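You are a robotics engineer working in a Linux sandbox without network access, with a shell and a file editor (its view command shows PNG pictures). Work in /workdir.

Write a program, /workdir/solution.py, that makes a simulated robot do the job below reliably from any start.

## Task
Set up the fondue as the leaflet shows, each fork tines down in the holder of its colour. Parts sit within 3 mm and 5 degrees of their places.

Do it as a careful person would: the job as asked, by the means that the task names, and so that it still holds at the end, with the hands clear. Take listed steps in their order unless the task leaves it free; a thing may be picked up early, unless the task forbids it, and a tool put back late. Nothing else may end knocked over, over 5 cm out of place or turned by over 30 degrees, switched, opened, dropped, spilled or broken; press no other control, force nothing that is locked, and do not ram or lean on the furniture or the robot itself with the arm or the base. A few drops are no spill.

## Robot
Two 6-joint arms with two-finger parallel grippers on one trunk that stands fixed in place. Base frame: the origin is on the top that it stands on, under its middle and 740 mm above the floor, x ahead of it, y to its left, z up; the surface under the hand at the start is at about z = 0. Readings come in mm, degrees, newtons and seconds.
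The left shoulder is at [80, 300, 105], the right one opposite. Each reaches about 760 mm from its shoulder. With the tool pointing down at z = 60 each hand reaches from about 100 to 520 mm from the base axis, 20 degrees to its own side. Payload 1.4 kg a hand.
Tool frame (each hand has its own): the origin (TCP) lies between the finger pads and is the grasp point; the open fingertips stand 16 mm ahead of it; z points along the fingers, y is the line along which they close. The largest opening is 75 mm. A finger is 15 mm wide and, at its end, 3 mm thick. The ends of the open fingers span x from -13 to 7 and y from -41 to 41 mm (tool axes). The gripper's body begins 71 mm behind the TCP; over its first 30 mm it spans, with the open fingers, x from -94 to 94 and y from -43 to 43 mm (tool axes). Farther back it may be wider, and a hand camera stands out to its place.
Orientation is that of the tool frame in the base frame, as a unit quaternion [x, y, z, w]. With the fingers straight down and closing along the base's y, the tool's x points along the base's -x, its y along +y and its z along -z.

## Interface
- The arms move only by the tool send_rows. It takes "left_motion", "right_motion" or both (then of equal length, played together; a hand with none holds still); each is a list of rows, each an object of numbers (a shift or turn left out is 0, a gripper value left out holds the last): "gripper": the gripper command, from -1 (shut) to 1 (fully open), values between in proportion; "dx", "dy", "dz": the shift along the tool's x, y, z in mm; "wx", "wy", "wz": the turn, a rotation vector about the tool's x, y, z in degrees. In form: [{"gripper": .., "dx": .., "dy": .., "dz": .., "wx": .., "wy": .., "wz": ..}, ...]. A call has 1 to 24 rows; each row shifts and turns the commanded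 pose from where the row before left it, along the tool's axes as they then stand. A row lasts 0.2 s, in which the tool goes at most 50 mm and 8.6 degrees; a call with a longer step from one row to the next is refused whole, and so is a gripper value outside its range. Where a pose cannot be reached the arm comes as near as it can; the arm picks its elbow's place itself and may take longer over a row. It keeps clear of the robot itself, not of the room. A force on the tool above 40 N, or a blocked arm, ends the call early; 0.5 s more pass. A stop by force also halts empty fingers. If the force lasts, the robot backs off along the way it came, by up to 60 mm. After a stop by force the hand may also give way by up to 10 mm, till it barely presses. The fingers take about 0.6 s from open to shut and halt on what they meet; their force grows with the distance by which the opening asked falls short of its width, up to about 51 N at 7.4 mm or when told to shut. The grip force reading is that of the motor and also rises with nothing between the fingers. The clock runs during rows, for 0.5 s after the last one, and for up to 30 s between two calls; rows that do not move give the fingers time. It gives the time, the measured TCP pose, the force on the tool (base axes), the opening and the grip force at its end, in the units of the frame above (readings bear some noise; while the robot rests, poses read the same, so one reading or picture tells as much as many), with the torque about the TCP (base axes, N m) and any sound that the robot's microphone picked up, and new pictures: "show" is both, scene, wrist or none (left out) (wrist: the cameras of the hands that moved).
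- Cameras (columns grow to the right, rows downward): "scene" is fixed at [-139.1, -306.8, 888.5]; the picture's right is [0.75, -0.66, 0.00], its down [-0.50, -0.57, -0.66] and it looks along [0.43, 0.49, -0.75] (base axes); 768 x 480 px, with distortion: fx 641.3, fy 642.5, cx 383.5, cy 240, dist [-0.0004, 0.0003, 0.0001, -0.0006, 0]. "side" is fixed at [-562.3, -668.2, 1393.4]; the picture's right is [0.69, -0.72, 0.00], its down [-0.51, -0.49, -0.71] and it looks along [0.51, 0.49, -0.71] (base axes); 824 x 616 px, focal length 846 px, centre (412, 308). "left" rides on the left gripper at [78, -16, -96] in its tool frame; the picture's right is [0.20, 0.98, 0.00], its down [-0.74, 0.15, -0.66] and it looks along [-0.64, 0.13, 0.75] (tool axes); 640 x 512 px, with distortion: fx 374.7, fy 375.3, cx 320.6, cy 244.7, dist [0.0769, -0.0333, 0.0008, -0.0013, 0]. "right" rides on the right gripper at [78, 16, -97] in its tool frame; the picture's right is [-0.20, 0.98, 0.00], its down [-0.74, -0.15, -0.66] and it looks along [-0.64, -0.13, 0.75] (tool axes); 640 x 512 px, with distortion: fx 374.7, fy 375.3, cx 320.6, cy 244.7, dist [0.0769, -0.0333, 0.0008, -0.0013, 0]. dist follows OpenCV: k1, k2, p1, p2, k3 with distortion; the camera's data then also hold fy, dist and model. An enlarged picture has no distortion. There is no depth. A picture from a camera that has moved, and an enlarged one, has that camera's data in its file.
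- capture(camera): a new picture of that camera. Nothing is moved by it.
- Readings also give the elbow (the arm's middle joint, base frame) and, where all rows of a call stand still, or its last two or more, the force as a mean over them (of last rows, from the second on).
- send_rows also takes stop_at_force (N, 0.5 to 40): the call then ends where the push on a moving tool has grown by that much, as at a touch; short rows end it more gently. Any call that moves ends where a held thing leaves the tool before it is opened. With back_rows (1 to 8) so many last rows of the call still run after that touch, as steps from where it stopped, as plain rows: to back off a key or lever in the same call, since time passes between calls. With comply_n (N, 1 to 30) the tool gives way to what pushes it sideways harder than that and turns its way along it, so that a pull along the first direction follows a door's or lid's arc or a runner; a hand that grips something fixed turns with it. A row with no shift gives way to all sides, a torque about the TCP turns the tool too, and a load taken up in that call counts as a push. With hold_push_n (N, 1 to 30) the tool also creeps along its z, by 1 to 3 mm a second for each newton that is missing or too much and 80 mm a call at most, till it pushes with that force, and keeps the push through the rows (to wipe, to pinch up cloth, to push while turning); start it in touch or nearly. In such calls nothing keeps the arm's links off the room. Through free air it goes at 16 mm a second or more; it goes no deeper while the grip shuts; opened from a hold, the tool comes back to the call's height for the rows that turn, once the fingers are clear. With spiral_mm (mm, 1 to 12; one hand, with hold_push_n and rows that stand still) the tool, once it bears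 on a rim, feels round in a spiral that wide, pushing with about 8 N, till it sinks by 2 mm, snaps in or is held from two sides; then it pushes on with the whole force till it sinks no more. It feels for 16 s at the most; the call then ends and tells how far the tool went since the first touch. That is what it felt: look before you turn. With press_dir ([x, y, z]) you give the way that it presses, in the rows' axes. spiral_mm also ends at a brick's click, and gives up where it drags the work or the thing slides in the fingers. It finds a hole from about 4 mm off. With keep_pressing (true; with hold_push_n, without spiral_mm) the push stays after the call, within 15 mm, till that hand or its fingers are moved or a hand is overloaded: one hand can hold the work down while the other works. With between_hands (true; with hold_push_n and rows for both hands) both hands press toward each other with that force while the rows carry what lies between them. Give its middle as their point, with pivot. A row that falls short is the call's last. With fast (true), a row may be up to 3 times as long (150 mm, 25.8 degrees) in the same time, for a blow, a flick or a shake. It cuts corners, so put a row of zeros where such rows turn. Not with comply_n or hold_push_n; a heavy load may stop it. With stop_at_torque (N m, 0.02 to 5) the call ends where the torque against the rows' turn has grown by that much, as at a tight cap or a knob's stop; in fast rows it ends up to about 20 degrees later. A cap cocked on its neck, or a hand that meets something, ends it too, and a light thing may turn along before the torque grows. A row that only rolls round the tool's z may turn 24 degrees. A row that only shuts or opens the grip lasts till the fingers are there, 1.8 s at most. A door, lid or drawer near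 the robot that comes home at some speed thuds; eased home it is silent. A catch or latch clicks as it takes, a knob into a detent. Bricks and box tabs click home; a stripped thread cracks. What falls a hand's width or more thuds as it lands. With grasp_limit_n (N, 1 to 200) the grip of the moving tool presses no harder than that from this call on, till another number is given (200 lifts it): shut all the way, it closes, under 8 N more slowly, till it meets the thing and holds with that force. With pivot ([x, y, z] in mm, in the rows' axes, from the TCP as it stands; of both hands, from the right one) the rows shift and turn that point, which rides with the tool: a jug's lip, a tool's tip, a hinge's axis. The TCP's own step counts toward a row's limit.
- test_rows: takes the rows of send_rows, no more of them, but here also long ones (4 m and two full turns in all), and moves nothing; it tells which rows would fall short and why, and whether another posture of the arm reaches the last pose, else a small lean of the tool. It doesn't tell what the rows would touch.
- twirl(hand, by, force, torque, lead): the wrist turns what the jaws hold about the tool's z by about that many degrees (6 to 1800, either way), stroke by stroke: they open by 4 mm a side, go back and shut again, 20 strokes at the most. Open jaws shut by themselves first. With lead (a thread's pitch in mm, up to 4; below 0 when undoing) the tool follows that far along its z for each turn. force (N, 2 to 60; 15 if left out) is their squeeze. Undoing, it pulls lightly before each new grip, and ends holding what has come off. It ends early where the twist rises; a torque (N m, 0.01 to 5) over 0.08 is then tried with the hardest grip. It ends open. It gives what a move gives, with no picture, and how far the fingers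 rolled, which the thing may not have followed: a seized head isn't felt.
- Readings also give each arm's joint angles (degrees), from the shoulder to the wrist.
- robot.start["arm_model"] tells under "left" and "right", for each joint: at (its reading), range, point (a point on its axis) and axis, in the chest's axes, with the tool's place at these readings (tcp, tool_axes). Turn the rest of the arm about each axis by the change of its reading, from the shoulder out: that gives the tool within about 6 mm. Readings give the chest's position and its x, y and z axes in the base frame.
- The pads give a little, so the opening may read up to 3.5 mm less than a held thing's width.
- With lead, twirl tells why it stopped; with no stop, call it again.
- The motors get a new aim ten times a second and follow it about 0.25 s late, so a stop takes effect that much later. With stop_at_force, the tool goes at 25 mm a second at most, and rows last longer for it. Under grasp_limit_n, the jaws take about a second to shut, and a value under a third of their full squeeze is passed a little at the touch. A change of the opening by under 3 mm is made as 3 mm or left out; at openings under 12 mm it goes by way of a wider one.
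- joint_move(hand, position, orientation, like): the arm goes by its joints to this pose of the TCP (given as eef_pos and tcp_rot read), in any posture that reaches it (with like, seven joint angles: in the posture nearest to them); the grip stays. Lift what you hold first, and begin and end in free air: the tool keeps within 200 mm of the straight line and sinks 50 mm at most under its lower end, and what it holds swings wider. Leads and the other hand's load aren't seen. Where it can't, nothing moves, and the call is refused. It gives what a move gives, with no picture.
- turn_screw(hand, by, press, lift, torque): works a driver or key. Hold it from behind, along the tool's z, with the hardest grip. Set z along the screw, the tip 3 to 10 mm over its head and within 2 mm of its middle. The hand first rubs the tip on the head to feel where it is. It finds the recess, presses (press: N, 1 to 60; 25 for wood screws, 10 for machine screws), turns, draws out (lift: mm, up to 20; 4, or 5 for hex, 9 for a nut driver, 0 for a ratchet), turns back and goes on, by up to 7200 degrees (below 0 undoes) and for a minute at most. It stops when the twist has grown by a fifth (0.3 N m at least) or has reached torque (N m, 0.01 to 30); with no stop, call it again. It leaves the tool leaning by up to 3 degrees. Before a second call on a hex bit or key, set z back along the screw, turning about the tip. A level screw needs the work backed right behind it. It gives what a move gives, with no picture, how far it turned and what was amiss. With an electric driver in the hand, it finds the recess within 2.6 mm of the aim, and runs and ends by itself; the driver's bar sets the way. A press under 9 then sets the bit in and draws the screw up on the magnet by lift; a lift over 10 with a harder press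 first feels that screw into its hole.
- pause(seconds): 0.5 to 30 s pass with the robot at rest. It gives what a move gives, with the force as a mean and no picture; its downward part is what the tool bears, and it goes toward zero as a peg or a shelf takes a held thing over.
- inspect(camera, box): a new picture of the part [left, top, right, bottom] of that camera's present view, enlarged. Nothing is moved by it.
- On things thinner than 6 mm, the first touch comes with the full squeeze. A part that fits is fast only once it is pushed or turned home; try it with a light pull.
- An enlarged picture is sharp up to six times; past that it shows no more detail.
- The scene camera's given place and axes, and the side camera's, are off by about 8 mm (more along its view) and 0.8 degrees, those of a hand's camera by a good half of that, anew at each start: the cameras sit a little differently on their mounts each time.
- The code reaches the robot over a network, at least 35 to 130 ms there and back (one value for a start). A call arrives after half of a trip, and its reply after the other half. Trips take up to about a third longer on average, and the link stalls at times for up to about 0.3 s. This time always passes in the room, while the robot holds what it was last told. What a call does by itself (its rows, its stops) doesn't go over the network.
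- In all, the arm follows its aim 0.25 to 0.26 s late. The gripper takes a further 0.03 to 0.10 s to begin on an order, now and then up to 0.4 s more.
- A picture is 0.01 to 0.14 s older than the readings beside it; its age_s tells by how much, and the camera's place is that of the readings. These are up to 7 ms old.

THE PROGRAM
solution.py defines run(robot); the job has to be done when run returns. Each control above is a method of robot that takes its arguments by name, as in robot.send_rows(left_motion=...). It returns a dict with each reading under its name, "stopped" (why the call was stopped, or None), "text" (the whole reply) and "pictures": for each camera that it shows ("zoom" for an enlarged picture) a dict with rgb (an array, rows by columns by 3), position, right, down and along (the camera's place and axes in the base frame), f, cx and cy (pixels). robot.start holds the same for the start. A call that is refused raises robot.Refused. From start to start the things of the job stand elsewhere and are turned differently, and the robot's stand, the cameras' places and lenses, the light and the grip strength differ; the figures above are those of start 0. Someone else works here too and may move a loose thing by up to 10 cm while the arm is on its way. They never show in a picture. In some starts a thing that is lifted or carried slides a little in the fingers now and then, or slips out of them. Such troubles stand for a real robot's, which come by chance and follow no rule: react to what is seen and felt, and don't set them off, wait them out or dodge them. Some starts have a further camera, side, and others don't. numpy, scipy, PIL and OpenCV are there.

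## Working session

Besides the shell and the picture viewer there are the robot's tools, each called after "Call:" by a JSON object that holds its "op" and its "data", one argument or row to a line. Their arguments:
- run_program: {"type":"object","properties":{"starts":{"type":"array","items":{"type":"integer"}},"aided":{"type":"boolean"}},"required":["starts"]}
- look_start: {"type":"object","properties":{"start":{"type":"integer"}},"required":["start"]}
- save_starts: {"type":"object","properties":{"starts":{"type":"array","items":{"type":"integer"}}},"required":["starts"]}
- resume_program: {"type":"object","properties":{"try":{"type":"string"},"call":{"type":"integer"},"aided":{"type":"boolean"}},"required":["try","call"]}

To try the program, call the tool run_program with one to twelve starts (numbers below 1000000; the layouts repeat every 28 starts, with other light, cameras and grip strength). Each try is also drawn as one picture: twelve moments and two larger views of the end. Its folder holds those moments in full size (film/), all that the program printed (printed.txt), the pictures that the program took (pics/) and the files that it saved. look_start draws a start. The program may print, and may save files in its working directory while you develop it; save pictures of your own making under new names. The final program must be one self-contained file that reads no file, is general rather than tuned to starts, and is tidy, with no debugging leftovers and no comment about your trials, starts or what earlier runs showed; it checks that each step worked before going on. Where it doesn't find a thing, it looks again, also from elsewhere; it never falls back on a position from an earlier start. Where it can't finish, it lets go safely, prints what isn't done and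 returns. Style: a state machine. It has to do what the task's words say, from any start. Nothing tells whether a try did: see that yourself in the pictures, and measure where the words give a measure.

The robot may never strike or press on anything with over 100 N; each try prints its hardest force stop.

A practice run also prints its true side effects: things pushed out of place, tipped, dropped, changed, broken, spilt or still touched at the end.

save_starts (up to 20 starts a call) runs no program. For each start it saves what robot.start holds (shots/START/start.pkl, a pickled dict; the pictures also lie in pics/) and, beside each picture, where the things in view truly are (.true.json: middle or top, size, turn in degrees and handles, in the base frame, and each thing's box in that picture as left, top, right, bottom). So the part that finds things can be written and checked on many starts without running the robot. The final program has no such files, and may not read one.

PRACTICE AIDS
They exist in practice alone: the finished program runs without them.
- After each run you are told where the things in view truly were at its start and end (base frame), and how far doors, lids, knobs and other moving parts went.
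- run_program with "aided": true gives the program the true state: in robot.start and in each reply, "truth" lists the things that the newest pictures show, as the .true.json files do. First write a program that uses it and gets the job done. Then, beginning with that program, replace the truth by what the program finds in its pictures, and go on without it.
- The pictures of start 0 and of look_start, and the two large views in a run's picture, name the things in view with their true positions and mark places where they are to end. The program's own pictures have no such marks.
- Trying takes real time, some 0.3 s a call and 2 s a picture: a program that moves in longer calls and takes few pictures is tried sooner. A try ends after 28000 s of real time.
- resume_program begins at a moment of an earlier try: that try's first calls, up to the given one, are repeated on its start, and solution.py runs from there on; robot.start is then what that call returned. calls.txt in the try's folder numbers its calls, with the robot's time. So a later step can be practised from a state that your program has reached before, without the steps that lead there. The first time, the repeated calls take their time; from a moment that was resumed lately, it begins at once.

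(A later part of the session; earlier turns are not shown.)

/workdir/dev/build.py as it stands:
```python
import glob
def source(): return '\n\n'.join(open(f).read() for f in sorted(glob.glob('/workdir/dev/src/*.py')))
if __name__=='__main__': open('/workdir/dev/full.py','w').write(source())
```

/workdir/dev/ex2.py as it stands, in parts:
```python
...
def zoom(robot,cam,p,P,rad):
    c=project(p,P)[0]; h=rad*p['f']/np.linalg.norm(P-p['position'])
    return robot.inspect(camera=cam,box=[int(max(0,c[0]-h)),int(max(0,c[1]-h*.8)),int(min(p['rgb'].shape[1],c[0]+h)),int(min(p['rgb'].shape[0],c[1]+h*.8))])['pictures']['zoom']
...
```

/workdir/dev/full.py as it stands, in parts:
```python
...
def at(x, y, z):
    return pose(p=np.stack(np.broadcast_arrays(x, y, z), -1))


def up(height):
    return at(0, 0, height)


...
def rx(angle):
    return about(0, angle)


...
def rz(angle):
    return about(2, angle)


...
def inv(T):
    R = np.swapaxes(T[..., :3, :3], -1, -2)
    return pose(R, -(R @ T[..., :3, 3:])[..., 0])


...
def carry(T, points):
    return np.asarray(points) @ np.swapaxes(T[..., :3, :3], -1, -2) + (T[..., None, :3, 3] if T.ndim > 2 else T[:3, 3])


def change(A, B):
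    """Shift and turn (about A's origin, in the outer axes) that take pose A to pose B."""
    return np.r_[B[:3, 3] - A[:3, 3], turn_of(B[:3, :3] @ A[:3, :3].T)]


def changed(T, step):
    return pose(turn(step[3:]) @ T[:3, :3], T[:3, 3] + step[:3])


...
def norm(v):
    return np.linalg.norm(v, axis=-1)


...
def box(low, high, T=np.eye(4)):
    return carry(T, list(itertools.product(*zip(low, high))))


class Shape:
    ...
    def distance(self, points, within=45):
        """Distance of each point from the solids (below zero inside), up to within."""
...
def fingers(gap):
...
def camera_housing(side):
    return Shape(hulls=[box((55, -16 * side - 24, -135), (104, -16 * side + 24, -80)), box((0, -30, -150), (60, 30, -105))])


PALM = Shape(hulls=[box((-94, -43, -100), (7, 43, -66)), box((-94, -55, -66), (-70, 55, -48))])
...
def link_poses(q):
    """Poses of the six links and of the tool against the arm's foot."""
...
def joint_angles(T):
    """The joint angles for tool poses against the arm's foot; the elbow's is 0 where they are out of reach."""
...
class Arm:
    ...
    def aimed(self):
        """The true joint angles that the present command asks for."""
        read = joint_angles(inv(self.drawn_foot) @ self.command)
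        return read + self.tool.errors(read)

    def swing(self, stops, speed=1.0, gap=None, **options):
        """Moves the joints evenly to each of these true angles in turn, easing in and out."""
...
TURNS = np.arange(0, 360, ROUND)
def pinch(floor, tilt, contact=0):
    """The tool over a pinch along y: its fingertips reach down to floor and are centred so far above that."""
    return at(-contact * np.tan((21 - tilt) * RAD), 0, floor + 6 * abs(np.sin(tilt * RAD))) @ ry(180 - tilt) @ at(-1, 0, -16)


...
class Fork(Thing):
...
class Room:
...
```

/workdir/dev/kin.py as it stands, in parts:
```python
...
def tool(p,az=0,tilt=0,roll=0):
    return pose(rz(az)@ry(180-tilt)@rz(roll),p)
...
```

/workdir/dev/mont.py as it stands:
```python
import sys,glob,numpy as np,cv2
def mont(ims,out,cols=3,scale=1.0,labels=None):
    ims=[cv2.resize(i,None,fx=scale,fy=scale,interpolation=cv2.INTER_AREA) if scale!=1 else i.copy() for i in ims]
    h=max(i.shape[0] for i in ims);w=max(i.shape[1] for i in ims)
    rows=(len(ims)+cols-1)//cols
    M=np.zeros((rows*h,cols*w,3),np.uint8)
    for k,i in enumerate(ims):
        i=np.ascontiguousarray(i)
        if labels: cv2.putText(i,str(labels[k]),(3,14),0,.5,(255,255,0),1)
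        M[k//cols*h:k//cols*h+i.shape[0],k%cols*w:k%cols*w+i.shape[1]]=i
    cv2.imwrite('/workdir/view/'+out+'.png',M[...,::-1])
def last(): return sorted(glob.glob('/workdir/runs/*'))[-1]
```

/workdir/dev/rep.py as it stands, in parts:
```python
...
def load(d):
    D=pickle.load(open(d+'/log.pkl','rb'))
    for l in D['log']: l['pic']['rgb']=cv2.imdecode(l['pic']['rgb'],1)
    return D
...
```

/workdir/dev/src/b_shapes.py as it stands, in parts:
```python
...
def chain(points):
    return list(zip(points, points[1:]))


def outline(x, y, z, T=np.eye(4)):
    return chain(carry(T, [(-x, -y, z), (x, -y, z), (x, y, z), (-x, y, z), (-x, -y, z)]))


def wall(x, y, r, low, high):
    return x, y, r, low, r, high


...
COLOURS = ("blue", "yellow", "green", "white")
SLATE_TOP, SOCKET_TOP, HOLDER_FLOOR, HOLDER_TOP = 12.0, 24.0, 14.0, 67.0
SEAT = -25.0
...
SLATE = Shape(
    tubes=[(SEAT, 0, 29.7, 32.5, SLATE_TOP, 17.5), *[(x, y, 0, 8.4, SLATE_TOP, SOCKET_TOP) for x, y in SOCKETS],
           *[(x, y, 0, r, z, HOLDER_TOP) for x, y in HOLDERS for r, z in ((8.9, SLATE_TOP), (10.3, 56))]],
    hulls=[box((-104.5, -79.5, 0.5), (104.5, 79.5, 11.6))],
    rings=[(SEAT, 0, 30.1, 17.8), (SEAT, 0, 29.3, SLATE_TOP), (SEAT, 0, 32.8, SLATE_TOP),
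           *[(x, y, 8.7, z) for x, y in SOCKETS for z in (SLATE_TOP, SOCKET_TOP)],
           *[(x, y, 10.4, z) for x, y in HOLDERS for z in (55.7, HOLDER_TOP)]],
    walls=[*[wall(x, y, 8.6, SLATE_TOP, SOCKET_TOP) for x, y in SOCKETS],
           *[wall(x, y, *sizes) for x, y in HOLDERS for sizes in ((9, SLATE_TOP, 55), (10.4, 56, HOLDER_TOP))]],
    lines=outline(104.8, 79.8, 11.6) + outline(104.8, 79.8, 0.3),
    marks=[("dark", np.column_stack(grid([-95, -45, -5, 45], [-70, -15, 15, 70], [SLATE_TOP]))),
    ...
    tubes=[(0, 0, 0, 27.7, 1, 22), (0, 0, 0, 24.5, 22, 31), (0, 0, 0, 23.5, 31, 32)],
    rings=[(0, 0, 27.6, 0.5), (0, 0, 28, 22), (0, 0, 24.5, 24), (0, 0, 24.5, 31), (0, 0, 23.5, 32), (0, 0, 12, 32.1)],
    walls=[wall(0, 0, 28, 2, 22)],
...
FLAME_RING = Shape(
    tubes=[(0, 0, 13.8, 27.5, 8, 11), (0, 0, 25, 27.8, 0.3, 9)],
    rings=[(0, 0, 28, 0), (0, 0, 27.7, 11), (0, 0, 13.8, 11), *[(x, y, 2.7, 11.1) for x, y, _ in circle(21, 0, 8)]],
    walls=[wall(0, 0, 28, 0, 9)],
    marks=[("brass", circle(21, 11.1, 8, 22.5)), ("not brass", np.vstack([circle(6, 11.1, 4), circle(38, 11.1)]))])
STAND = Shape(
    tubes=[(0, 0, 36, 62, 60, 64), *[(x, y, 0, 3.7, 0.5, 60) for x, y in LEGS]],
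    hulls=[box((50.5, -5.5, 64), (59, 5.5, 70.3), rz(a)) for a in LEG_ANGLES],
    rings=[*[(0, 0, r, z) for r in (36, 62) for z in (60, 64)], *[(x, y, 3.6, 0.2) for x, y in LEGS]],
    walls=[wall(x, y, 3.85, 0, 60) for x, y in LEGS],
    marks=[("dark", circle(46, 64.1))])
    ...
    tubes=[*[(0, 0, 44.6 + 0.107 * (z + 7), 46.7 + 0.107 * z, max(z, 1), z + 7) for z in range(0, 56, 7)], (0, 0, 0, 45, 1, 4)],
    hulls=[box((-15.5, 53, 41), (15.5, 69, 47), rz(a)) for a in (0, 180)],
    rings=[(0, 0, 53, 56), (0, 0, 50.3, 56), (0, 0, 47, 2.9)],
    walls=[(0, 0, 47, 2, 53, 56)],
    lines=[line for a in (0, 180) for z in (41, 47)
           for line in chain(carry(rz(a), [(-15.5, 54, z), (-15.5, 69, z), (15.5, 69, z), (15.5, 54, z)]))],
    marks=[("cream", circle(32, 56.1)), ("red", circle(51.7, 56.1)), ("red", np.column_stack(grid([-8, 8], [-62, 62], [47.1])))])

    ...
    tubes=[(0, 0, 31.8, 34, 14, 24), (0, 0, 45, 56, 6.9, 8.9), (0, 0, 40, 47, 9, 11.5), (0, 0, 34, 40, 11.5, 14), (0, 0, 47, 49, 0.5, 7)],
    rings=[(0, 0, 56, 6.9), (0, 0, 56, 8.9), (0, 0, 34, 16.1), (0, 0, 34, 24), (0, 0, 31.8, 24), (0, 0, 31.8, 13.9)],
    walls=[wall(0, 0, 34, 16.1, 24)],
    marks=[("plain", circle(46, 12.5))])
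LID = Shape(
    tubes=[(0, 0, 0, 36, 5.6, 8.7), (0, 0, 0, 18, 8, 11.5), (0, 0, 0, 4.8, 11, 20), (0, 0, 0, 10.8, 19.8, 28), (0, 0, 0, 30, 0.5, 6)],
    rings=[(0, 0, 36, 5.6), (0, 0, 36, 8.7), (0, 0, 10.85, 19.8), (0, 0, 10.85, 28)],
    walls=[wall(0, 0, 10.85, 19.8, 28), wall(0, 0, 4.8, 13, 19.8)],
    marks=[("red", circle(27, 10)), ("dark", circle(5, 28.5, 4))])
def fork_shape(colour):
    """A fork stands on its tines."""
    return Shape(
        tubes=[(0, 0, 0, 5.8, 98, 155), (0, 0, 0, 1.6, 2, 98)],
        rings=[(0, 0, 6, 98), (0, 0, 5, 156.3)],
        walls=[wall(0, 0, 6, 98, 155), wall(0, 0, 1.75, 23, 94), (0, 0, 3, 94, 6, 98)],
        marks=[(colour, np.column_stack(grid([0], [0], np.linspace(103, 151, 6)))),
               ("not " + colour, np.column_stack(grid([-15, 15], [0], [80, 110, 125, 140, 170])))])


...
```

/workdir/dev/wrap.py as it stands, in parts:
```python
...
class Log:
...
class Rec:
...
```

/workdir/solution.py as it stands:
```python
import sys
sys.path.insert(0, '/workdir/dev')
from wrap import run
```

View /workdir/view/a.png

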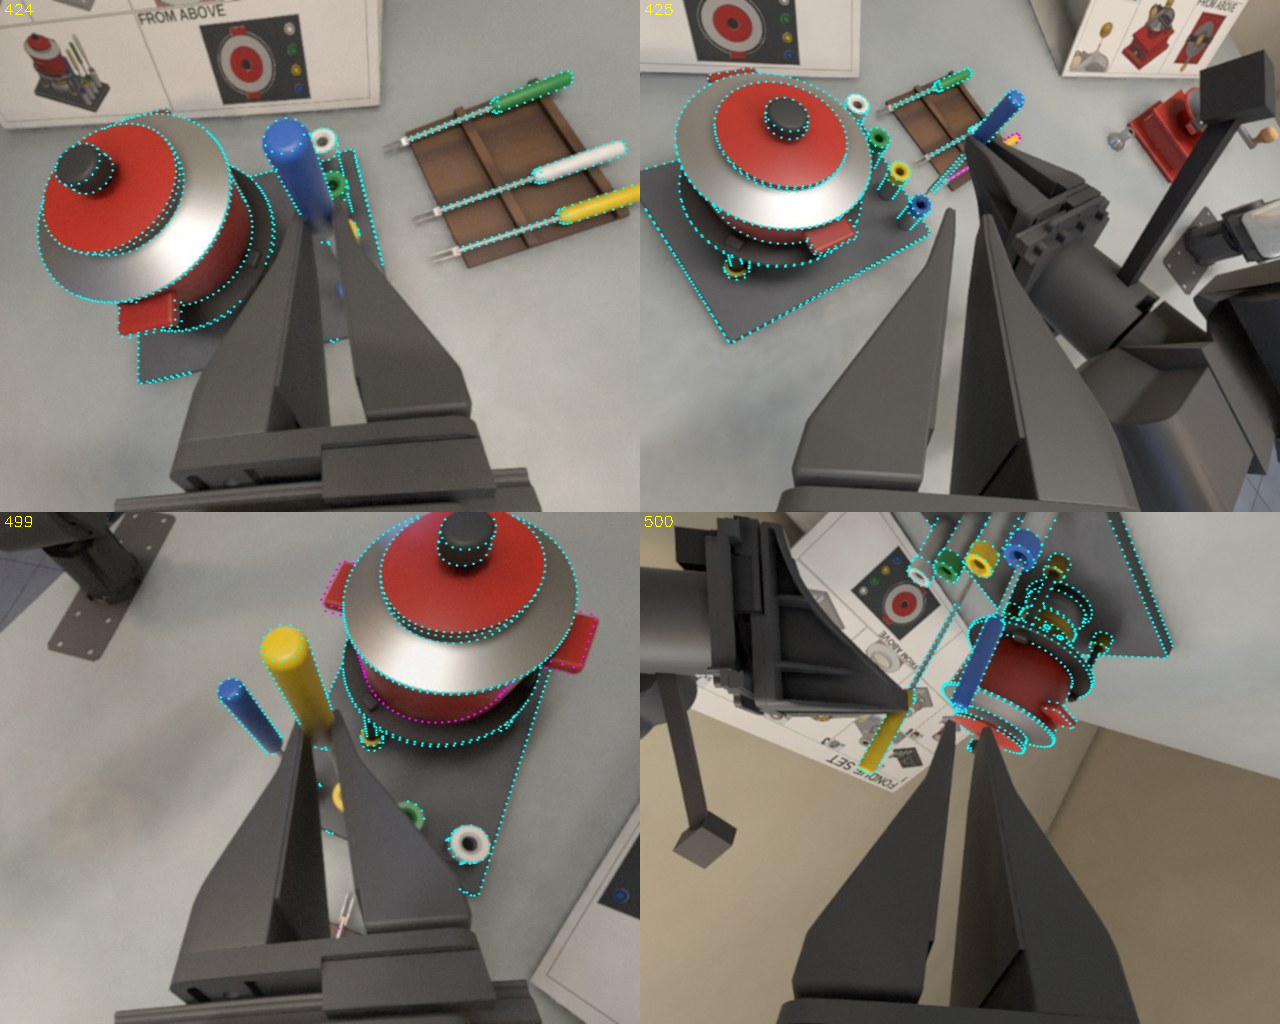

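```bash
cd /workdir/dev; python - <<'EOF'
import pickle,numpy as np
np.set_printoptions(precision=2,suppress=True,linewidth=200)
R=pickle.load(open('s1.pkl','rb'))
def free(r): return (r['arm']=='right' or r['n']<265)
for name,ns in (('',None),('burner',range(50,69)),('flame ring',range(96,110)),('stand',range(135,144)),('pot',[*range(173,204),*range(229,258)]),('splash guard',range(286,295))):
    S=[r for r in R if r['held']==name and free(r) and (ns is None or r['n'] in ns)]
    E=np.array([r['q']-r['qc'] for r in S]); L=np.array([r['load'] for r in S]); O=np.array([r['own'] for r in S])
    if name: print(name,len(S),'mean e',E.mean(0),'load',L.mean(0),'ratio',(E*L).sum(0)/np.maximum((L*L).sum(0),1e-6))
    else:
        for a in('left','right'):
            m=np.array([r['arm']==a for r in S]); print(a,m.sum(),E[m].mean(0),E[m].std(0),np.percentile(np.abs(E[m]),97,axis=0))
for r in R:
    if r['n'] in(173,174,177,178,190,229,230,231,232,245,135,137,143): print(r['n'],r['q']-r['qc'],r['load'])
EOF
cat > g1.py <<'EOF'
from full import *
np.set_printoptions(precision=0,suppress=True,linewidth=200)
fs=fingers(0).skin(3,.2)
def skin(gap,side): return np.vstack([fs+np.outer(np.sign(fs[:,1]+1e-9),(0,gap/2,0))]+[s.skin(3,.2) for s in(PALM,camera_housing(side))])
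for flip in(90,-90):
  for tilt in(-30,-15,0,15,30,40):
    G=up(104)@rx(-90)@rz(flip)@pinch(-4.5,tilt); out=[]
    for tt in(12,20,26):
        best=[]
        for yaw in TURNS:
            P=carry(inv(G)@rz(yaw)@pinch(122,tt),skin(34,1)); best.append(min(s.distance(P).min() for s in(fingers(12),PALM,camera_housing(-1))))
        out.append((round(max(best)),int((np.array(best)>5).sum())))
    print(flip,tilt,out,'lowest body over table',round(carry(Fork.at_rest@G,np.vstack([s.hulls[0] for s in(PALM,camera_housing(1))]+[PALM.hulls[1]]))[:,2].min()))
EOF
python g1.py
```

```text
left 87 [-0.12  0.02  0.1   0.03 -0.1  -0.16] [0.22 0.19 0.24 0.59 0.53 0.54] [0.57 0.38 0.61 1.16 0.91 1.05]
right 110 [ 0.2  -0.18  0.28  0.28 -0.11  0.11] [0.16 0.28 0.38 0.48 0.38 0.44] [0.55 0.59 1.06 1.02 0.76 1.03]
burner 19 mean e [ 0.08 -0.02  0.16  0.03 -0.02  0.06] load [ 0.    0.33  0.27  0.03  0.01 -0.  ] ratio [  0.    -0.11   0.58   1.3   -0.34 -30.89]
flame ring 14 mean e [-0.07  0.    0.27 -0.11 -0.23 -0.58] load [ 0.    0.34  0.28  0.03  0.01 -0.  ] ratio [  0.    -0.     0.99  -3.72 -21.06 272.51]
stand 9 mean e [-0.1   0.36  0.27  1.27  0.99 -0.36] load [ 0.    0.36  0.31  0.06  0.05 -0.02] ratio [ 0.    0.99  0.88 20.13 19.48 15.38]
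pot 58 mean e [-0.1   0.32  0.43  2.49 -0.86  0.18] load [ 0.    0.39  0.34  0.09 -0.   -0.  ] ratio [ 0.    0.79  1.27 28.01 28.68 26.43]
splash guard 9 mean e [ 0.35  0.02  0.25  0.76 -0.46  0.17] load [ 0.    0.31  0.29  0.05 -0.07  0.  ] ratio [   0.      0.16    0.89   13.53    6.59 -365.4 ]
135 [-0.11  0.52  0.45  0.54 -0.07 -0.5 ] [ 0.    0.43  0.33  0.08  0.04 -0.02]
137 [-0.09  0.59 -0.04  1.85  1.24 -0.17] [ 0.    0.34  0.3   0.05  0.06 -0.02]
143 [-0.23  0.57  0.17  1.39  1.15 -0.5 ] [ 0.    0.35  0.31  0.06  0.06 -0.03]
173 [ 0.18  0.2   0.9   2.29 -0.23 -0.76] [ 0.    0.56  0.37  0.12 -0.02 -0.03]
174 [ 0.19  0.19  0.89  2.45 -0.21 -0.82] [ 0.    0.56  0.37  0.12 -0.02 -0.03]
177 [ 0.14  0.82  0.08  3.72  2.52 -0.65] [ 0.    0.44  0.34  0.09  0.06 -0.03]
178 [ 0.14  0.82  0.15  3.21  2.5  -0.5 ] [ 0.    0.45  0.34  0.09  0.06 -0.03]
190 [ 0.16  0.41  0.12  2.46  1.14 -0.56] [ 0.    0.46  0.34  0.1   0.07 -0.04]
229 [-0.24  0.22  0.81 -1.49 -2.22  0.54] [ 0.    0.14  0.23 -0.01 -0.09  0.03]
230 [-0.26  0.11  0.89 -1.32 -2.19  0.49] [ 0.    0.14  0.23 -0.01 -0.09  0.04]
231 [ 0.05  0.15  0.6   2.83 -0.96  1.94] [ 0.    0.33  0.33  0.08 -0.06  0.03]
232 [-0.19  0.26  0.53  2.63 -1.22  1.65] [ 0.    0.33  0.33  0.08 -0.06  0.03]
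245 [-0.33  0.28  0.77  2.61 -3.26  0.62] [ 0.    0.34  0.34  0.09 -0.06  0.03]
90 -30 [(22, 24), (23, 24), (23, 24)] lowest body over table 17
90 -15 [(18, 24), (18, 22), (18, 21)] lowest body over table 45
90 0 [(13, 21), (13, 20), (13, 19)] lowest body over table 71
90 15 [(11, 9), (11, 6), (12, 12)] lowest body over table 86
90 30 [(-3, 0), (-1, 0), (2, 0)] lowest body over table 53
90 40 [(-9, 0), (-10, 0), (-10, 0)] lowest body over table 30
-90 -30 [(-5, 0), (-9, 0), (-7, 0)] lowest body over table 29
-90 -15 [(-5, 0), (-4, 0), (1, 0)] lowest body over table 56
-90 0 [(2, 0), (9, 4), (10, 4)] lowest body over table 79
-90 15 [(12, 17), (13, 17), (15, 13)] lowest body over table 73
-90 30 [(16, 24), (17, 24), (17, 24)] lowest body over table 39
-90 40 [(19, 24), (19, 24), (19, 24)] lowest body over table 15
```

```bash
cd /workdir; ls runs/003_start2/pics | head -30; ls view
```

```text
000_left.json
000_left.png
000_right.json
000_right.png
000_scene.json
000_scene.png
000_side.json
000_side.png
001_zoom.json
001_zoom.png
002_zoom.json
002_zoom.png
003_zoom.json
003_zoom.png
004_zoom.json
004_zoom.png
005_zoom.json
005_zoom.png
006_zoom.json
006_zoom.png
007_zoom.json
007_zoom.png
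008_zoom.json
008_zoom.png
a.png
b.png
sc0.png
sc12.png
sc18.png
sc6.png
z0.png
z4.png
```

```bash
cd /workdir; python - <<'EOF'
import cv2,glob,sys
sys.path.insert(0,'dev')
from mont import mont
ims=[cv2.imread(f)[...,::-1] for f in sorted(glob.glob('runs/003_start2/pics/*zoom.png'))]
print([i.shape for i in ims]); mont(ims,'a',4,.4,list(range(1,9)))
EOF
```

```text
[(480, 768, 3), (480, 768, 3), (480, 768, 3), (480, 768, 3), (480, 768, 3), (480, 768, 3), (480, 768, 3), (480, 768, 3)]
```

View /workdir/view/a.png

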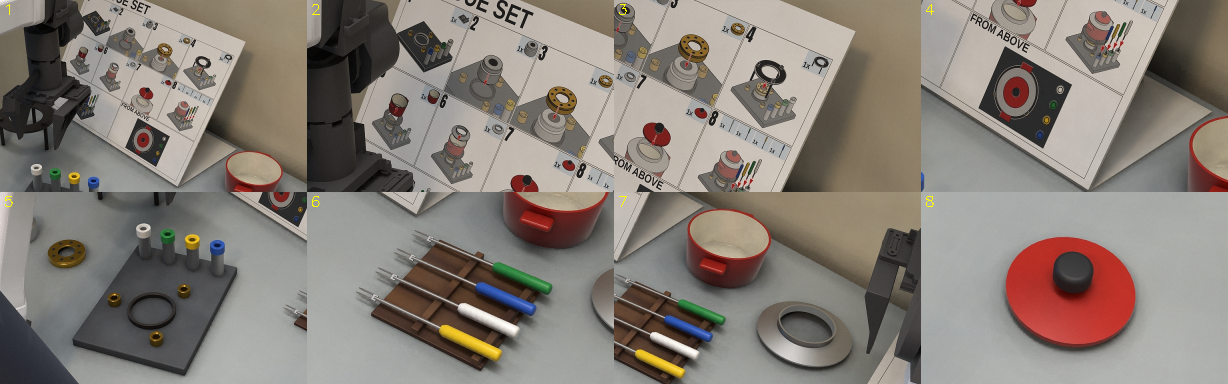

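```bash
cd /workdir/dev; cp -r src old/src_v2; python - <<'EOF'
import re
p='src/b_shapes.py'; s=open(p).read()
s=s.replace("12.0, 24.0, 14.0, 67.0","14.0, 25.4, 14.5, 67.7")
s=s.replace("(SEAT, 0, 29.7, 32.5, SLATE_TOP, 17.5)","(SEAT, 0, 29.5, 32.5, SLATE_TOP, 18.8)").replace("(10.3, 56))","(10.3, 56.7))")
s=s.replace("box((-104.5, -79.5, 0.5), (104.5, 79.5, 11.6))","box((-104.5, -79.5, 0.7), (104.5, 79.5, 12.8))")
s=s.replace("(SEAT, 0, 30.1, 17.8), (SEAT, 0, 29.3, SLATE_TOP)","(SEAT, 0, 30, 19.2), (SEAT, 0, 29, SLATE_TOP)")
s=s.replace("for z in (55.7, HOLDER_TOP)","for z in (56.4, HOLDER_TOP)").replace("wall(x, y, 8.6, SLATE_TOP","wall(x, y, 8.7, SLATE_TOP")
s=s.replace("((9, SLATE_TOP, 55), (10.4, 56, HOLDER_TOP))","((8.9, SLATE_TOP, 56), (10.4, 57, HOLDER_TOP))")
s=s.replace("outline(104.8, 79.8, 11.6) + outline(104.8, 79.8, 0.3)","outline(104.85, 79.85, 12.8) + outline(104.85, 79.85, 0.5)")
s=s.replace("(0, 0, 27.6, 0.5), (0, 0, 28, 22)","(0, 0, 27.7, 0.9), (0, 0, 28, 21.9)").replace("(0, 0, 12, 32.1)","(0, 0, 11.9, 32.1)")
s=s.replace("tubes=[(0, 0, 13.8, 27.5, 8, 11), (0, 0, 25, 27.8, 0.3, 9)]","tubes=[(0, 0, 13.6, 27.7, 8, 11), (0, 0, 25, 27.8, 0.3, 9)]")
s=s.replace("(0, 0, 27.7, 11), (0, 0, 13.8, 11), *[(x, y, 2.7, 11.1)","(0, 0, 27.9, 11), (0, 0, 13.5, 11), *[(x, y, 2.5, 11.1)").replace("wall(0, 0, 28, 0, 9)","wall(0, 0, 27.9, 0, 9)")
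s=s.replace("(0, 0, 36, 62, 60, 64), *[(x, y, 0, 3.7, 0.5, 60)","(0, 0, 36, 61.7, 60, 64), *[(x, y, 0, 3.6, 0.9, 60)")
s=s.replace("for r in (36, 62) for z in (60, 64)], *[(x, y, 3.6, 0.2)","for r in (36, 61.7) for z in (59.9, 64)], *[(x, y, 3.4, 0.8)").replace("wall(x, y, 3.85, 0, 60)","wall(x, y, 3.7, 1, 60)")
s=s.replace("box((-15.5, 53, 41), (15.5, 69, 47), rz(a))","box((-14.4, 51, 42.8), (14.4, 69.2, 47.2), rz(a))")
s=s.replace("(0, 0, 53, 56), (0, 0, 50.3, 56), (0, 0, 47, 2.9)","(0, 0, 53.1, 56), (0, 0, 50.3, 56), (0, 0, 47.2, 2.5)").replace("(0, 0, 47, 2, 53, 56)","(0, 0, 47.3, 2, 53, 56)")
s=s.replace("""    lines=[line for a in (0, 180) for z in (41, 47)
           for line in chain(carry(rz(a), [(-15.5, 54, z), (-15.5, 69, z), (15.5, 69, z), (15.5, 54, z)]))],""",
"""    lines=[carry(rz(a) @ up(z), ends) for a in (0, 180) for z in (42.7, 47.3)
           for ends in ([(-12, 69.3, 0), (12, 69.3, 0)], *[[(x, 54, 0), (x, 67, 0)] for x in (-14.5, 14.5)])],""")
s=s.replace("[-62, 62], [47.1]","[-62, 62], [48]")
s=s.replace("(0, 0, 56, 6.9), (0, 0, 56, 8.9), (0, 0, 34, 16.1), (0, 0, 34, 24), (0, 0, 31.8, 24), (0, 0, 31.8, 13.9)","(0, 0, 56, 6.8), (0, 0, 56, 8.9), (0, 0, 34, 16), (0, 0, 33.9, 24), (0, 0, 31.9, 24), (0, 0, 31.8, 14)").replace("wall(0, 0, 34, 16.1, 24)","wall(0, 0, 34, 16, 24)")
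s=s.replace("(0, 0, 0, 36, 5.6, 8.7)","(0, 0, 0, 35.8, 5.6, 8.7)").replace("(0, 0, 0, 10.8, 19.8, 28)","(0, 0, 0, 10.6, 19.8, 28.2)")
s=s.replace("(0, 0, 36, 5.6), (0, 0, 36, 8.7), (0, 0, 10.85, 19.8), (0, 0, 10.85, 28)","(0, 0, 35.7, 5.5), (0, 0, 35.9, 8.7), (0, 0, 10.7, 19.8), (0, 0, 10.5, 28.4)").replace("wall(0, 0, 10.85, 19.8, 28)","wall(0, 0, 10.7, 19.8, 28)")
s=s.replace("wall(0, 0, 1.75, 23, 94), (0, 0, 3, 94, 6, 98)","wall(0, 0, 1.7, 23, 94), (0, 0, 3, 94, 5.7, 98)").replace("(0, 0, 6, 98), (0, 0, 5, 156.3)","(0, 0, 5.9, 98.4), (0, 0, 5, 156.3)").replace("wall(0, 0, 6, 98, 155)","wall(0, 0, 6, 99, 154)")
open(p,'w').write(s)
EOF
python build.py; cat > ex5.py <<'EOF'
from wrap import *
STICK=np.array([.25,.3,.35,.7,.7,.7])
def run(robot):
    Log.f=open('log.txt','w'); R=Rec(robot,False); room=Room(R); arm=room.arms[0]; rng=np.random.default_rng(1); log=[]; raw=[]
    arm.swing([arm.aimed()-(0,30,0,0,0,0)],.8)
    q0=np.array([-5,-12,100,55,5,0.]); arm.swing([q0])
    def play(qs):
        arm.play(arm.drawn_foot@link_poses(np.array(qs))[6]); raw.append((np.array(qs),arm.tool.read.copy(),Log.t)); return arm.tool.read.copy()
    T0=link_poses(q0)[6]; P=np.array([0,0,20.])
    def err(G): return change(link_poses(arm.tool.read)[6]@at(*P),G@at(*P))
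    for k in range(40):
        algo='ABCDE'[k%5]; G=changed(T0,rng.normal(size=6)*(3,3,3,.6,.6,.6)); qg=joint_angles(G)
        play([qg+(0,-1.5,0,0,0,0)]); play([qg+(0,-.7,0,0,0,0),qg]); es=[err(G)]; trim=np.zeros(6); cmd=qg
        for t in range(4):
            e=err(G); eq=qg-arm.tool.read
            ep=joint_angles(changed(link_poses(arm.tool.read)[6]@at(*P),e*(1,1,1,.4,.4,.4))@at(*-P))-arm.tool.read
            if algo=='A': trim+=.7*ep; play([qg+trim])
            if algo=='B': trim+=.9*ep; play([qg+trim]*3)
            if algo=='C': trim+=.3*ep; b=np.clip(3*ep,-STICK,STICK); play([qg+trim+b]*2+[qg+trim])
            if algo=='D': trim+=.3*ep; b=.8*STICK*np.tanh(ep/(.3*STICK)); play([qg+trim+b]*2)
            if algo=='E': b=STICK*np.tanh(ep/(.3*STICK)); q=arm.tool.read+ep; play([q+b]*2+[q])
            es.append(err(G))
        play([raw[-1][0][-1]]*2); es.append(err(G)); log.append((algo,np.array(es)))
    pickle.dump((log,raw),open('log.pkl','wb'))
EOF
sed -i 's/from wrap import/from ex5 import/' ../solution.py
```

```text
(no output)
```

Call:
{"op": "run_program", "data": {
  "starts": [2,3,4]
}}

```text
start 2: the program ran to its end; ended at 278 s after 282 calls; force stops 0; side effects: none; picture: runs/010_start2/film.png
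truly, at the start (base frame, mm): fondue slate middle [316.0, 226.0, 34.0], turned 9.0 degrees; blue fondue fork middle [453.0, -18.0, 15.0], turned -8.0 degrees; yellow fondue fork middle [381.0, -8.0, 15.0], turned -8.0 degrees; green fondue fork middle [488.0, -23.0, 15.0], turned -8.0 degrees; white fondue fork middle [417.0, -13.0, 15.0], turned -8.0 degrees; fondue burner middle [348.0, 506.0, 16.0], turned -87.0 degrees; flame ring middle [342.0, 409.0, 6.0], turned 108.0 degrees; pot stand middle [531.0, 418.0, 36.0], turned -71.0 degrees; fondue pot middle [601.0, -62.0, 28.0], turned -90.0 degrees; splash guard middle [516.0, -191.0, 12.0], turned -93.0 degrees; fondue lid middle [230.0, -63.0, 15.0], turned -64.0 degrees; new cone middle [288.0, -286.0, 17.0], turned -90.0 degrees; crank nut middle [236.0, -406.0, 125.0], turned -90.0 degrees; bridge bar middle [236.0, -406.0, 93.0], turned -90.0 degrees; leaflet middle [446.0, -496.0, 133.0], turned -109.0 degrees; coffee mill middle [236.0, -406.0, 63.0], turned -90.0 degrees
truly, at the end (base frame, mm): fondue slate middle [316.0, 226.0, 34.0], turned 9.0 degrees; blue fondue fork middle [453.0, -18.0, 15.0], turned -8.0 degrees; yellow fondue fork middle [381.0, -8.0, 15.0], turned -8.0 degrees; green fondue fork middle [488.0, -23.0, 15.0], turned -8.0 degrees; white fondue fork middle [417.0, -13.0, 15.0], turned -8.0 degrees; fondue burner middle [348.0, 506.0, 16.0], turned -87.0 degrees; flame ring middle [342.0, 409.0, 6.0], turned 108.0 degrees; pot stand middle [531.0, 418.0, 36.0], turned -71.0 degrees; fondue pot middle [601.0, -62.0, 28.0], turned -90.0 degrees; splash guard middle [516.0, -191.0, 12.0], turned -93.0 degrees; fondue lid middle [230.0, -63.0, 15.0], turned -64.0 degrees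; new cone middle [288.0, -286.0, 17.0], turned -90.0 degrees; crank nut middle [236.0, -406.0, 125.0], turned -90.0 degrees; bridge bar middle [236.0, -406.0, 93.0], turned -90.0 degrees; leaflet middle [446.0, -496.0, 133.0], turned -109.0 degrees; coffee mill middle [236.0, -406.0, 63.0], turned -90.0 degrees

start 3: the program ran to its end; ended at 282 s after 282 calls; force stops 0; side effects: none; picture: runs/010_start3/film.png
truly, at the start (base frame, mm): fondue slate middle [447.0, 227.0, 34.0], turned -90.0 degrees; blue fondue fork middle [370.0, -9.0, 15.0], turned 5.0 degrees; yellow fondue fork middle [299.0, -14.0, 15.0], turned 5.0 degrees; green fondue fork middle [406.0, -6.0, 15.0], turned 5.0 degrees; white fondue fork middle [335.0, -11.0, 15.0], turned 5.0 degrees; fondue burner middle [289.0, 264.0, 16.0], turned 47.0 degrees; flame ring middle [331.0, 412.0, 6.0], turned -74.0 degrees; pot stand middle [461.0, 460.0, 36.0], turned -85.0 degrees; fondue pot middle [589.0, -56.0, 28.0], turned -92.0 degrees; splash guard middle [538.0, -191.0, 12.0], turned -93.0 degrees; fondue lid middle [349.0, -189.0, 15.0], turned 60.0 degrees; new cone middle [288.0, -286.0, 17.0], turned -90.0 degrees; crank nut middle [236.0, -406.0, 125.0], turned -90.0 degrees; bridge bar middle [236.0, -406.0, 93.0], turned -90.0 degrees; leaflet middle [445.0, -496.0, 133.0], turned -109.0 degrees; coffee mill middle [236.0, -406.0, 63.0], turned -90.0 degrees
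truly, at the end (base frame, mm): fondue slate middle [447.0, 227.0, 34.0], turned -90.0 degrees; blue fondue fork middle [370.0, -9.0, 15.0], turned 5.0 degrees; yellow fondue fork middle [299.0, -14.0, 15.0], turned 5.0 degrees; green fondue fork middle [406.0, -6.0, 15.0], turned 5.0 degrees; white fondue fork middle [335.0, -11.0, 15.0], turned 5.0 degrees; fondue burner middle [289.0, 264.0, 16.0], turned 47.0 degrees; flame ring middle [331.0, 412.0, 6.0], turned -74.0 degrees; pot stand middle [461.0, 460.0, 36.0], turned -85.0 degrees; fondue pot middle [589.0, -56.0, 28.0], turned -92.0 degrees; splash guard middle [538.0, -191.0, 12.0], turned -93.0 degrees; fondue lid middle [349.0, -189.0, 15.0], turned 60.0 degrees; new cone middle [288.0, -286.0, 17.0], turned -90.0 degrees; crank nut middle [236.0, -406.0, 125.0], turned -90.0 degrees; bridge bar middle [236.0, -406.0, 93.0], turned -90.0 degrees; leaflet middle [445.0, -496.0, 133.0], turned -109.0 degrees; coffee mill middle [236.0, -406.0, 63.0], turned -90.0 degrees

start 4: the program ran to its end; ended at 303 s after 282 calls; force stops 0; side effects: none; picture: runs/010_start4/film.png
truly, at the start (base frame, mm): fondue slate middle [447.0, 227.0, 34.0], turned -90.0 degrees; blue fondue fork middle [403.0, -15.0, 15.0], turned -9.0 degrees; yellow fondue fork middle [332.0, -4.0, 15.0], turned -9.0 degrees; green fondue fork middle [439.0, -21.0, 15.0], turned -9.0 degrees; white fondue fork middle [367.0, -10.0, 15.0], turned -9.0 degrees; fondue burner middle [287.0, 148.0, 16.0], turned 111.0 degrees; flame ring middle [253.0, 329.0, 6.0], turned 90.0 degrees; pot stand middle [463.0, 448.0, 36.0], turned -78.0 degrees; fondue pot middle [602.0, -53.0, 28.0], turned -90.0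 degrees; splash guard middle [504.0, -178.0, 12.0], turned -88.0 degrees; fondue lid middle [309.0, -201.0, 15.0], turned -23.0 degrees; new cone middle [288.0, -286.0, 17.0], turned -90.0 degrees; crank nut middle [236.0, -406.0, 125.0], turned -90.0 degrees; bridge bar middle [236.0, -406.0, 93.0], turned -90.0 degrees; leaflet middle [448.0, -496.0, 133.0], turned -110.0 degrees; coffee mill middle [236.0, -406.0, 63.0], turned -90.0 degrees
truly, at the end (base frame, mm): fondue slate middle [447.0, 227.0, 34.0], turned -90.0 degrees; blue fondue fork middle [403.0, -15.0, 15.0], turned -9.0 degrees; yellow fondue fork middle [332.0, -4.0, 15.0], turned -9.0 degrees; green fondue fork middle [439.0, -21.0, 15.0], turned -9.0 degrees; white fondue fork middle [367.0, -10.0, 15.0], turned -9.0 degrees; fondue burner middle [287.0, 148.0, 16.0], turned 111.0 degrees; flame ring middle [253.0, 329.0, 6.0], turned 90.0 degrees; pot stand middle [463.0, 448.0, 36.0], turned -78.0 degrees; fondue pot middle [602.0, -53.0, 28.0], turned -90.0 degrees; splash guard middle [504.0, -178.0, 12.0], turned -88.0 degrees; fondue lid middle [309.0, -201.0, 15.0], turned -23.0 degrees; new cone middle [288.0, -286.0, 17.0], turned -90.0 degrees; crank nut middle [236.0, -406.0, 125.0], turned -90.0 degrees; bridge bar middle [236.0, -406.0, 93.0], turned -90.0 degrees; leaflet middle [448.0, -496.0, 133.0], turned -110.0 degrees; coffee mill middle [236.0, -406.0, 63.0], turned -90.0 degrees
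```

```bash
cd /workdir/dev; python - <<'EOF'
import pickle,numpy as np,glob
np.set_printoptions(precision=2,suppress=True,linewidth=200)
for d in sorted(glob.glob('../runs/010*')):
    log,raw=pickle.load(open(d+'/log.pkl','rb')); print(d)
    for a in 'ABCDE':
        E=np.array([e for k,e in log if k==a]); p=np.linalg.norm(E[...,:3],axis=2)
        print(' ',a,'mean',p.mean(0),'max',p.max(0),'ang',np.linalg.norm(E[...,3:],axis=2).mean(0)[[0,-1]])
log,raw=pickle.load(open('../runs/010_start2/log.pkl','rb'))
for (q0,r0,t0),(q,r,t) in list(zip(raw,raw[1:]))[:22]: print(len(q),'cmd-read0',q[0]-r0,'moved',r-r0,'end lag',r-q[-1])
EOF
```

```text
../runs/010_start2
  A mean [2.33 1.44 0.79 0.73 0.9  0.97] max [3.43 2.3  1.3  1.13 2.18 2.31] ang [0.71 0.29]
  B mean [2.45 0.98 0.75 0.66 0.78 0.82] max [3.14 2.11 1.89 1.21 1.21 1.28] ang [0.57 0.27]
  C mean [2.05 1.4  0.76 0.9  0.89 0.92] max [3.38 2.63 0.95 1.93 1.71 1.71] ang [0.68 0.22]
  D mean [2.61 1.15 1.47 1.22 1.09 1.37] max [3.19 1.61 3.05 2.24 2.47 2.56] ang [0.66 0.26]
  E mean [2.2  1.1  0.75 1.24 1.08 1.06] max [3.12 2.13 1.59 2.51 1.75 1.81] ang [0.57 0.49]
../runs/010_start3
  A mean [2.05 1.33 1.04 0.75 1.06 1.03] max [3.05 1.99 1.74 1.6  2.3  2.54] ang [0.67 0.24]
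  B mean [2.42 1.37 1.14 0.93 0.94 0.95] max [3.56 1.99 1.84 1.37 1.71 1.71] ang [0.64 0.23]
  C mean [2.12 1.54 1.14 1.15 0.87 0.91] max [3.24 2.09 1.76 1.91 1.25 1.52] ang [0.62 0.29]
  D mean [2.69 0.91 1.24 1.54 1.3  1.31] max [3.24 1.51 2.23 1.97 2.26 2.26] ang [0.66 0.35]
  E mean [2.29 0.99 1.03 1.04 1.16 1.07] max [3.84 1.44 2.12 1.78 2.49 1.83] ang [0.57 0.49]
../runs/010_start4
  A mean [2.61 1.87 1.14 1.06 1.   0.87] max [4.04 3.34 2.01 2.3  2.36 1.87] ang [0.61 0.23]
  B mean [2.67 1.74 1.41 1.05 1.35 1.31] max [3.49 2.56 2.92 1.33 3.5  3.19] ang [0.49 0.27]
  C mean [2.25 1.81 1.24 1.11 0.75 0.75] max [3.37 2.74 2.37 1.94 1.44 1.5 ] ang [0.56 0.19]
  D mean [2.9  1.73 1.34 0.98 1.11 1.14] max [3.62 2.44 2.49 1.45 2.16 2.29] ang [0.66 0.23]
  E mean [2.7  1.75 1.61 1.65 1.45 1.46] max [3.8  2.73 2.69 2.3  2.7  2.85] ang [0.57 0.43]
2 cmd-read0 [ 0.26  0.91 -0.44  0.18  0.81  0.59] moved [ 0.07  1.33 -0.17  0.04  0.34  0.12] end lag [-0.18 -0.28  0.27 -0.14 -0.47 -0.46]
1 cmd-read0 [ 0.23  0.42 -0.39  0.16  0.6   0.58] moved [ 0.01  0.18 -0.03 -0.05  0.01  0.01] end lag [-0.21 -0.24  0.37 -0.21 -0.59 -0.57]
1 cmd-read0 [ 0.25  0.29 -0.52  0.33  0.71  0.68] moved [-0.05 -0.05 -0.   -0.06 -0.03 -0.04] end lag [-0.29 -0.34  0.52 -0.38 -0.74 -0.72]
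1 cmd-read0 [ 0.36  0.39 -0.62  0.48  0.88  0.86] moved [ 0.05  0.15 -0.31  0.08  0.13  0.36] end lag [-0.31 -0.24  0.31 -0.4  -0.75 -0.5 ]
1 cmd-read0 [ 0.35  0.15 -0.14  0.39  0.85  0.53] moved [ 0.27  0.14 -0.18  0.01  0.24  0.07] end lag [-0.08 -0.01 -0.04 -0.38 -0.61 -0.46]
2 cmd-read0 [0.08 0.01 0.04 0.38 0.61 0.46] moved [ 0.    0.03 -0.04  0.02  0.    0.  ] end lag [-0.08  0.02 -0.09 -0.36 -0.61 -0.46]
1 cmd-read0 [-0.95 -2.6   1.14 -0.24 -1.22 -0.08] moved [-0.63 -2.16  0.6  -0.01 -0.5  -0.03] end lag [ 0.33  0.44 -0.54  0.22  0.72  0.05]
2 cmd-read0 [-0.33  0.36  0.54 -0.22 -0.72 -0.05] moved [-0.41  0.96  0.47  0.02 -0.6  -0.04] end lag [-0.09 -0.1  -0.07  0.24  0.12  0.01]
3 cmd-read0 [ 0.23  0.24  0.07 -0.41 -0.1   0.08] moved [-0.04  0.25 -0.15  0.05 -0.13  0.  ] end lag [-0.27  0.01 -0.22  0.45 -0.03 -0.07]
3 cmd-read0 [ 0.4  -0.02  0.25 -0.55  0.09  0.14] moved [ 0.25  0.04 -0.05  0.02  0.08 -0.02] end lag [-0.15  0.06 -0.3   0.57 -0.01 -0.16]
3 cmd-read0 [ 0.05 -0.11  0.39 -0.69 -0.05  0.12] moved [0. 0. 0. 0. 0. 0.] end lag [-0.05  0.11 -0.39  0.69  0.05 -0.12]
3 cmd-read0 [-0.05 -0.16  0.48 -0.82 -0.1   0.07] moved [-0.25 -0.18  0.32 -0.15 -0.22 -0.05] end lag [-0.2  -0.01 -0.16  0.67 -0.12 -0.13]
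2 cmd-read0 [ 0.2   0.01  0.16 -0.67  0.12  0.13] moved [-0.   -0.03  0.04 -0.02 -0.   -0.  ] end lag [-0.2  -0.04 -0.12  0.65 -0.12 -0.13]
1 cmd-read0 [-0.38 -1.67  0.62 -0.64  0.01  0.17] moved [-0.04 -1.65  0.68 -0.    0.27  0.21] end lag [0.34 0.02 0.06 0.64 0.26 0.04]
2 cmd-read0 [-0.34  0.78 -0.06 -0.64 -0.26 -0.04] moved [-0.24  1.34 -0.   -0.16 -0.1  -0.17] end lag [ 0.1  -0.14  0.05  0.49  0.16 -0.13]
3 cmd-read0 [-0.22  0.56 -0.51 -1.11 -0.37  0.32] moved [-0.23  0.45 -0.35 -0.09 -0.18  0.07] end lag [-0.12  0.19 -0.2   0.45  0.01 -0.08]
3 cmd-read0 [ 0.41 -0.39  0.17 -0.74  0.21  0.44] moved [ 0.18 -0.27  0.14 -0.09  0.02 -0.08] end lag [ 0.01 -0.06 -0.05  0.39  0.01 -0.19]
3 cmd-read0 [-0.14  0.29  0.14 -0.95 -0.06  0.33] moved [-0.15  0.08  0.14 -0.01 -0.    0.1 ] end lag [-0.12  0.    0.08  0.43  0.01 -0.1 ]
3 cmd-read0 [ 0.41  0.33 -0.52 -0.4   0.15  0.38] moved [ 0.06  0.05 -0.25 -0.05 -0.01 -0.06] end lag [-0.1   0.02 -0.09  0.38 -0.01 -0.19]
2 cmd-read0 [ 0.1  -0.02  0.09 -0.38  0.01  0.19] moved [-0.05  0.08 -0.05  0.12 -0.03 -0.04] end lag [-0.15  0.09 -0.14  0.5  -0.04 -0.23]
1 cmd-read0 [ 0.2  -1.11 -0.78  0.73  0.1  -0.75] moved [ 0.24 -0.81 -0.79  0.14  0.09 -0.19] end lag [ 0.04  0.3  -0.01 -0.58 -0.02  0.56]
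2 cmd-read0 [-0.04  0.5   0.01  0.58  0.02 -0.56] moved [-0.11  0.88  0.11 -0.04 -0.03 -0.44] end lag [-0.08 -0.32  0.09 -0.62 -0.05  0.12]
```

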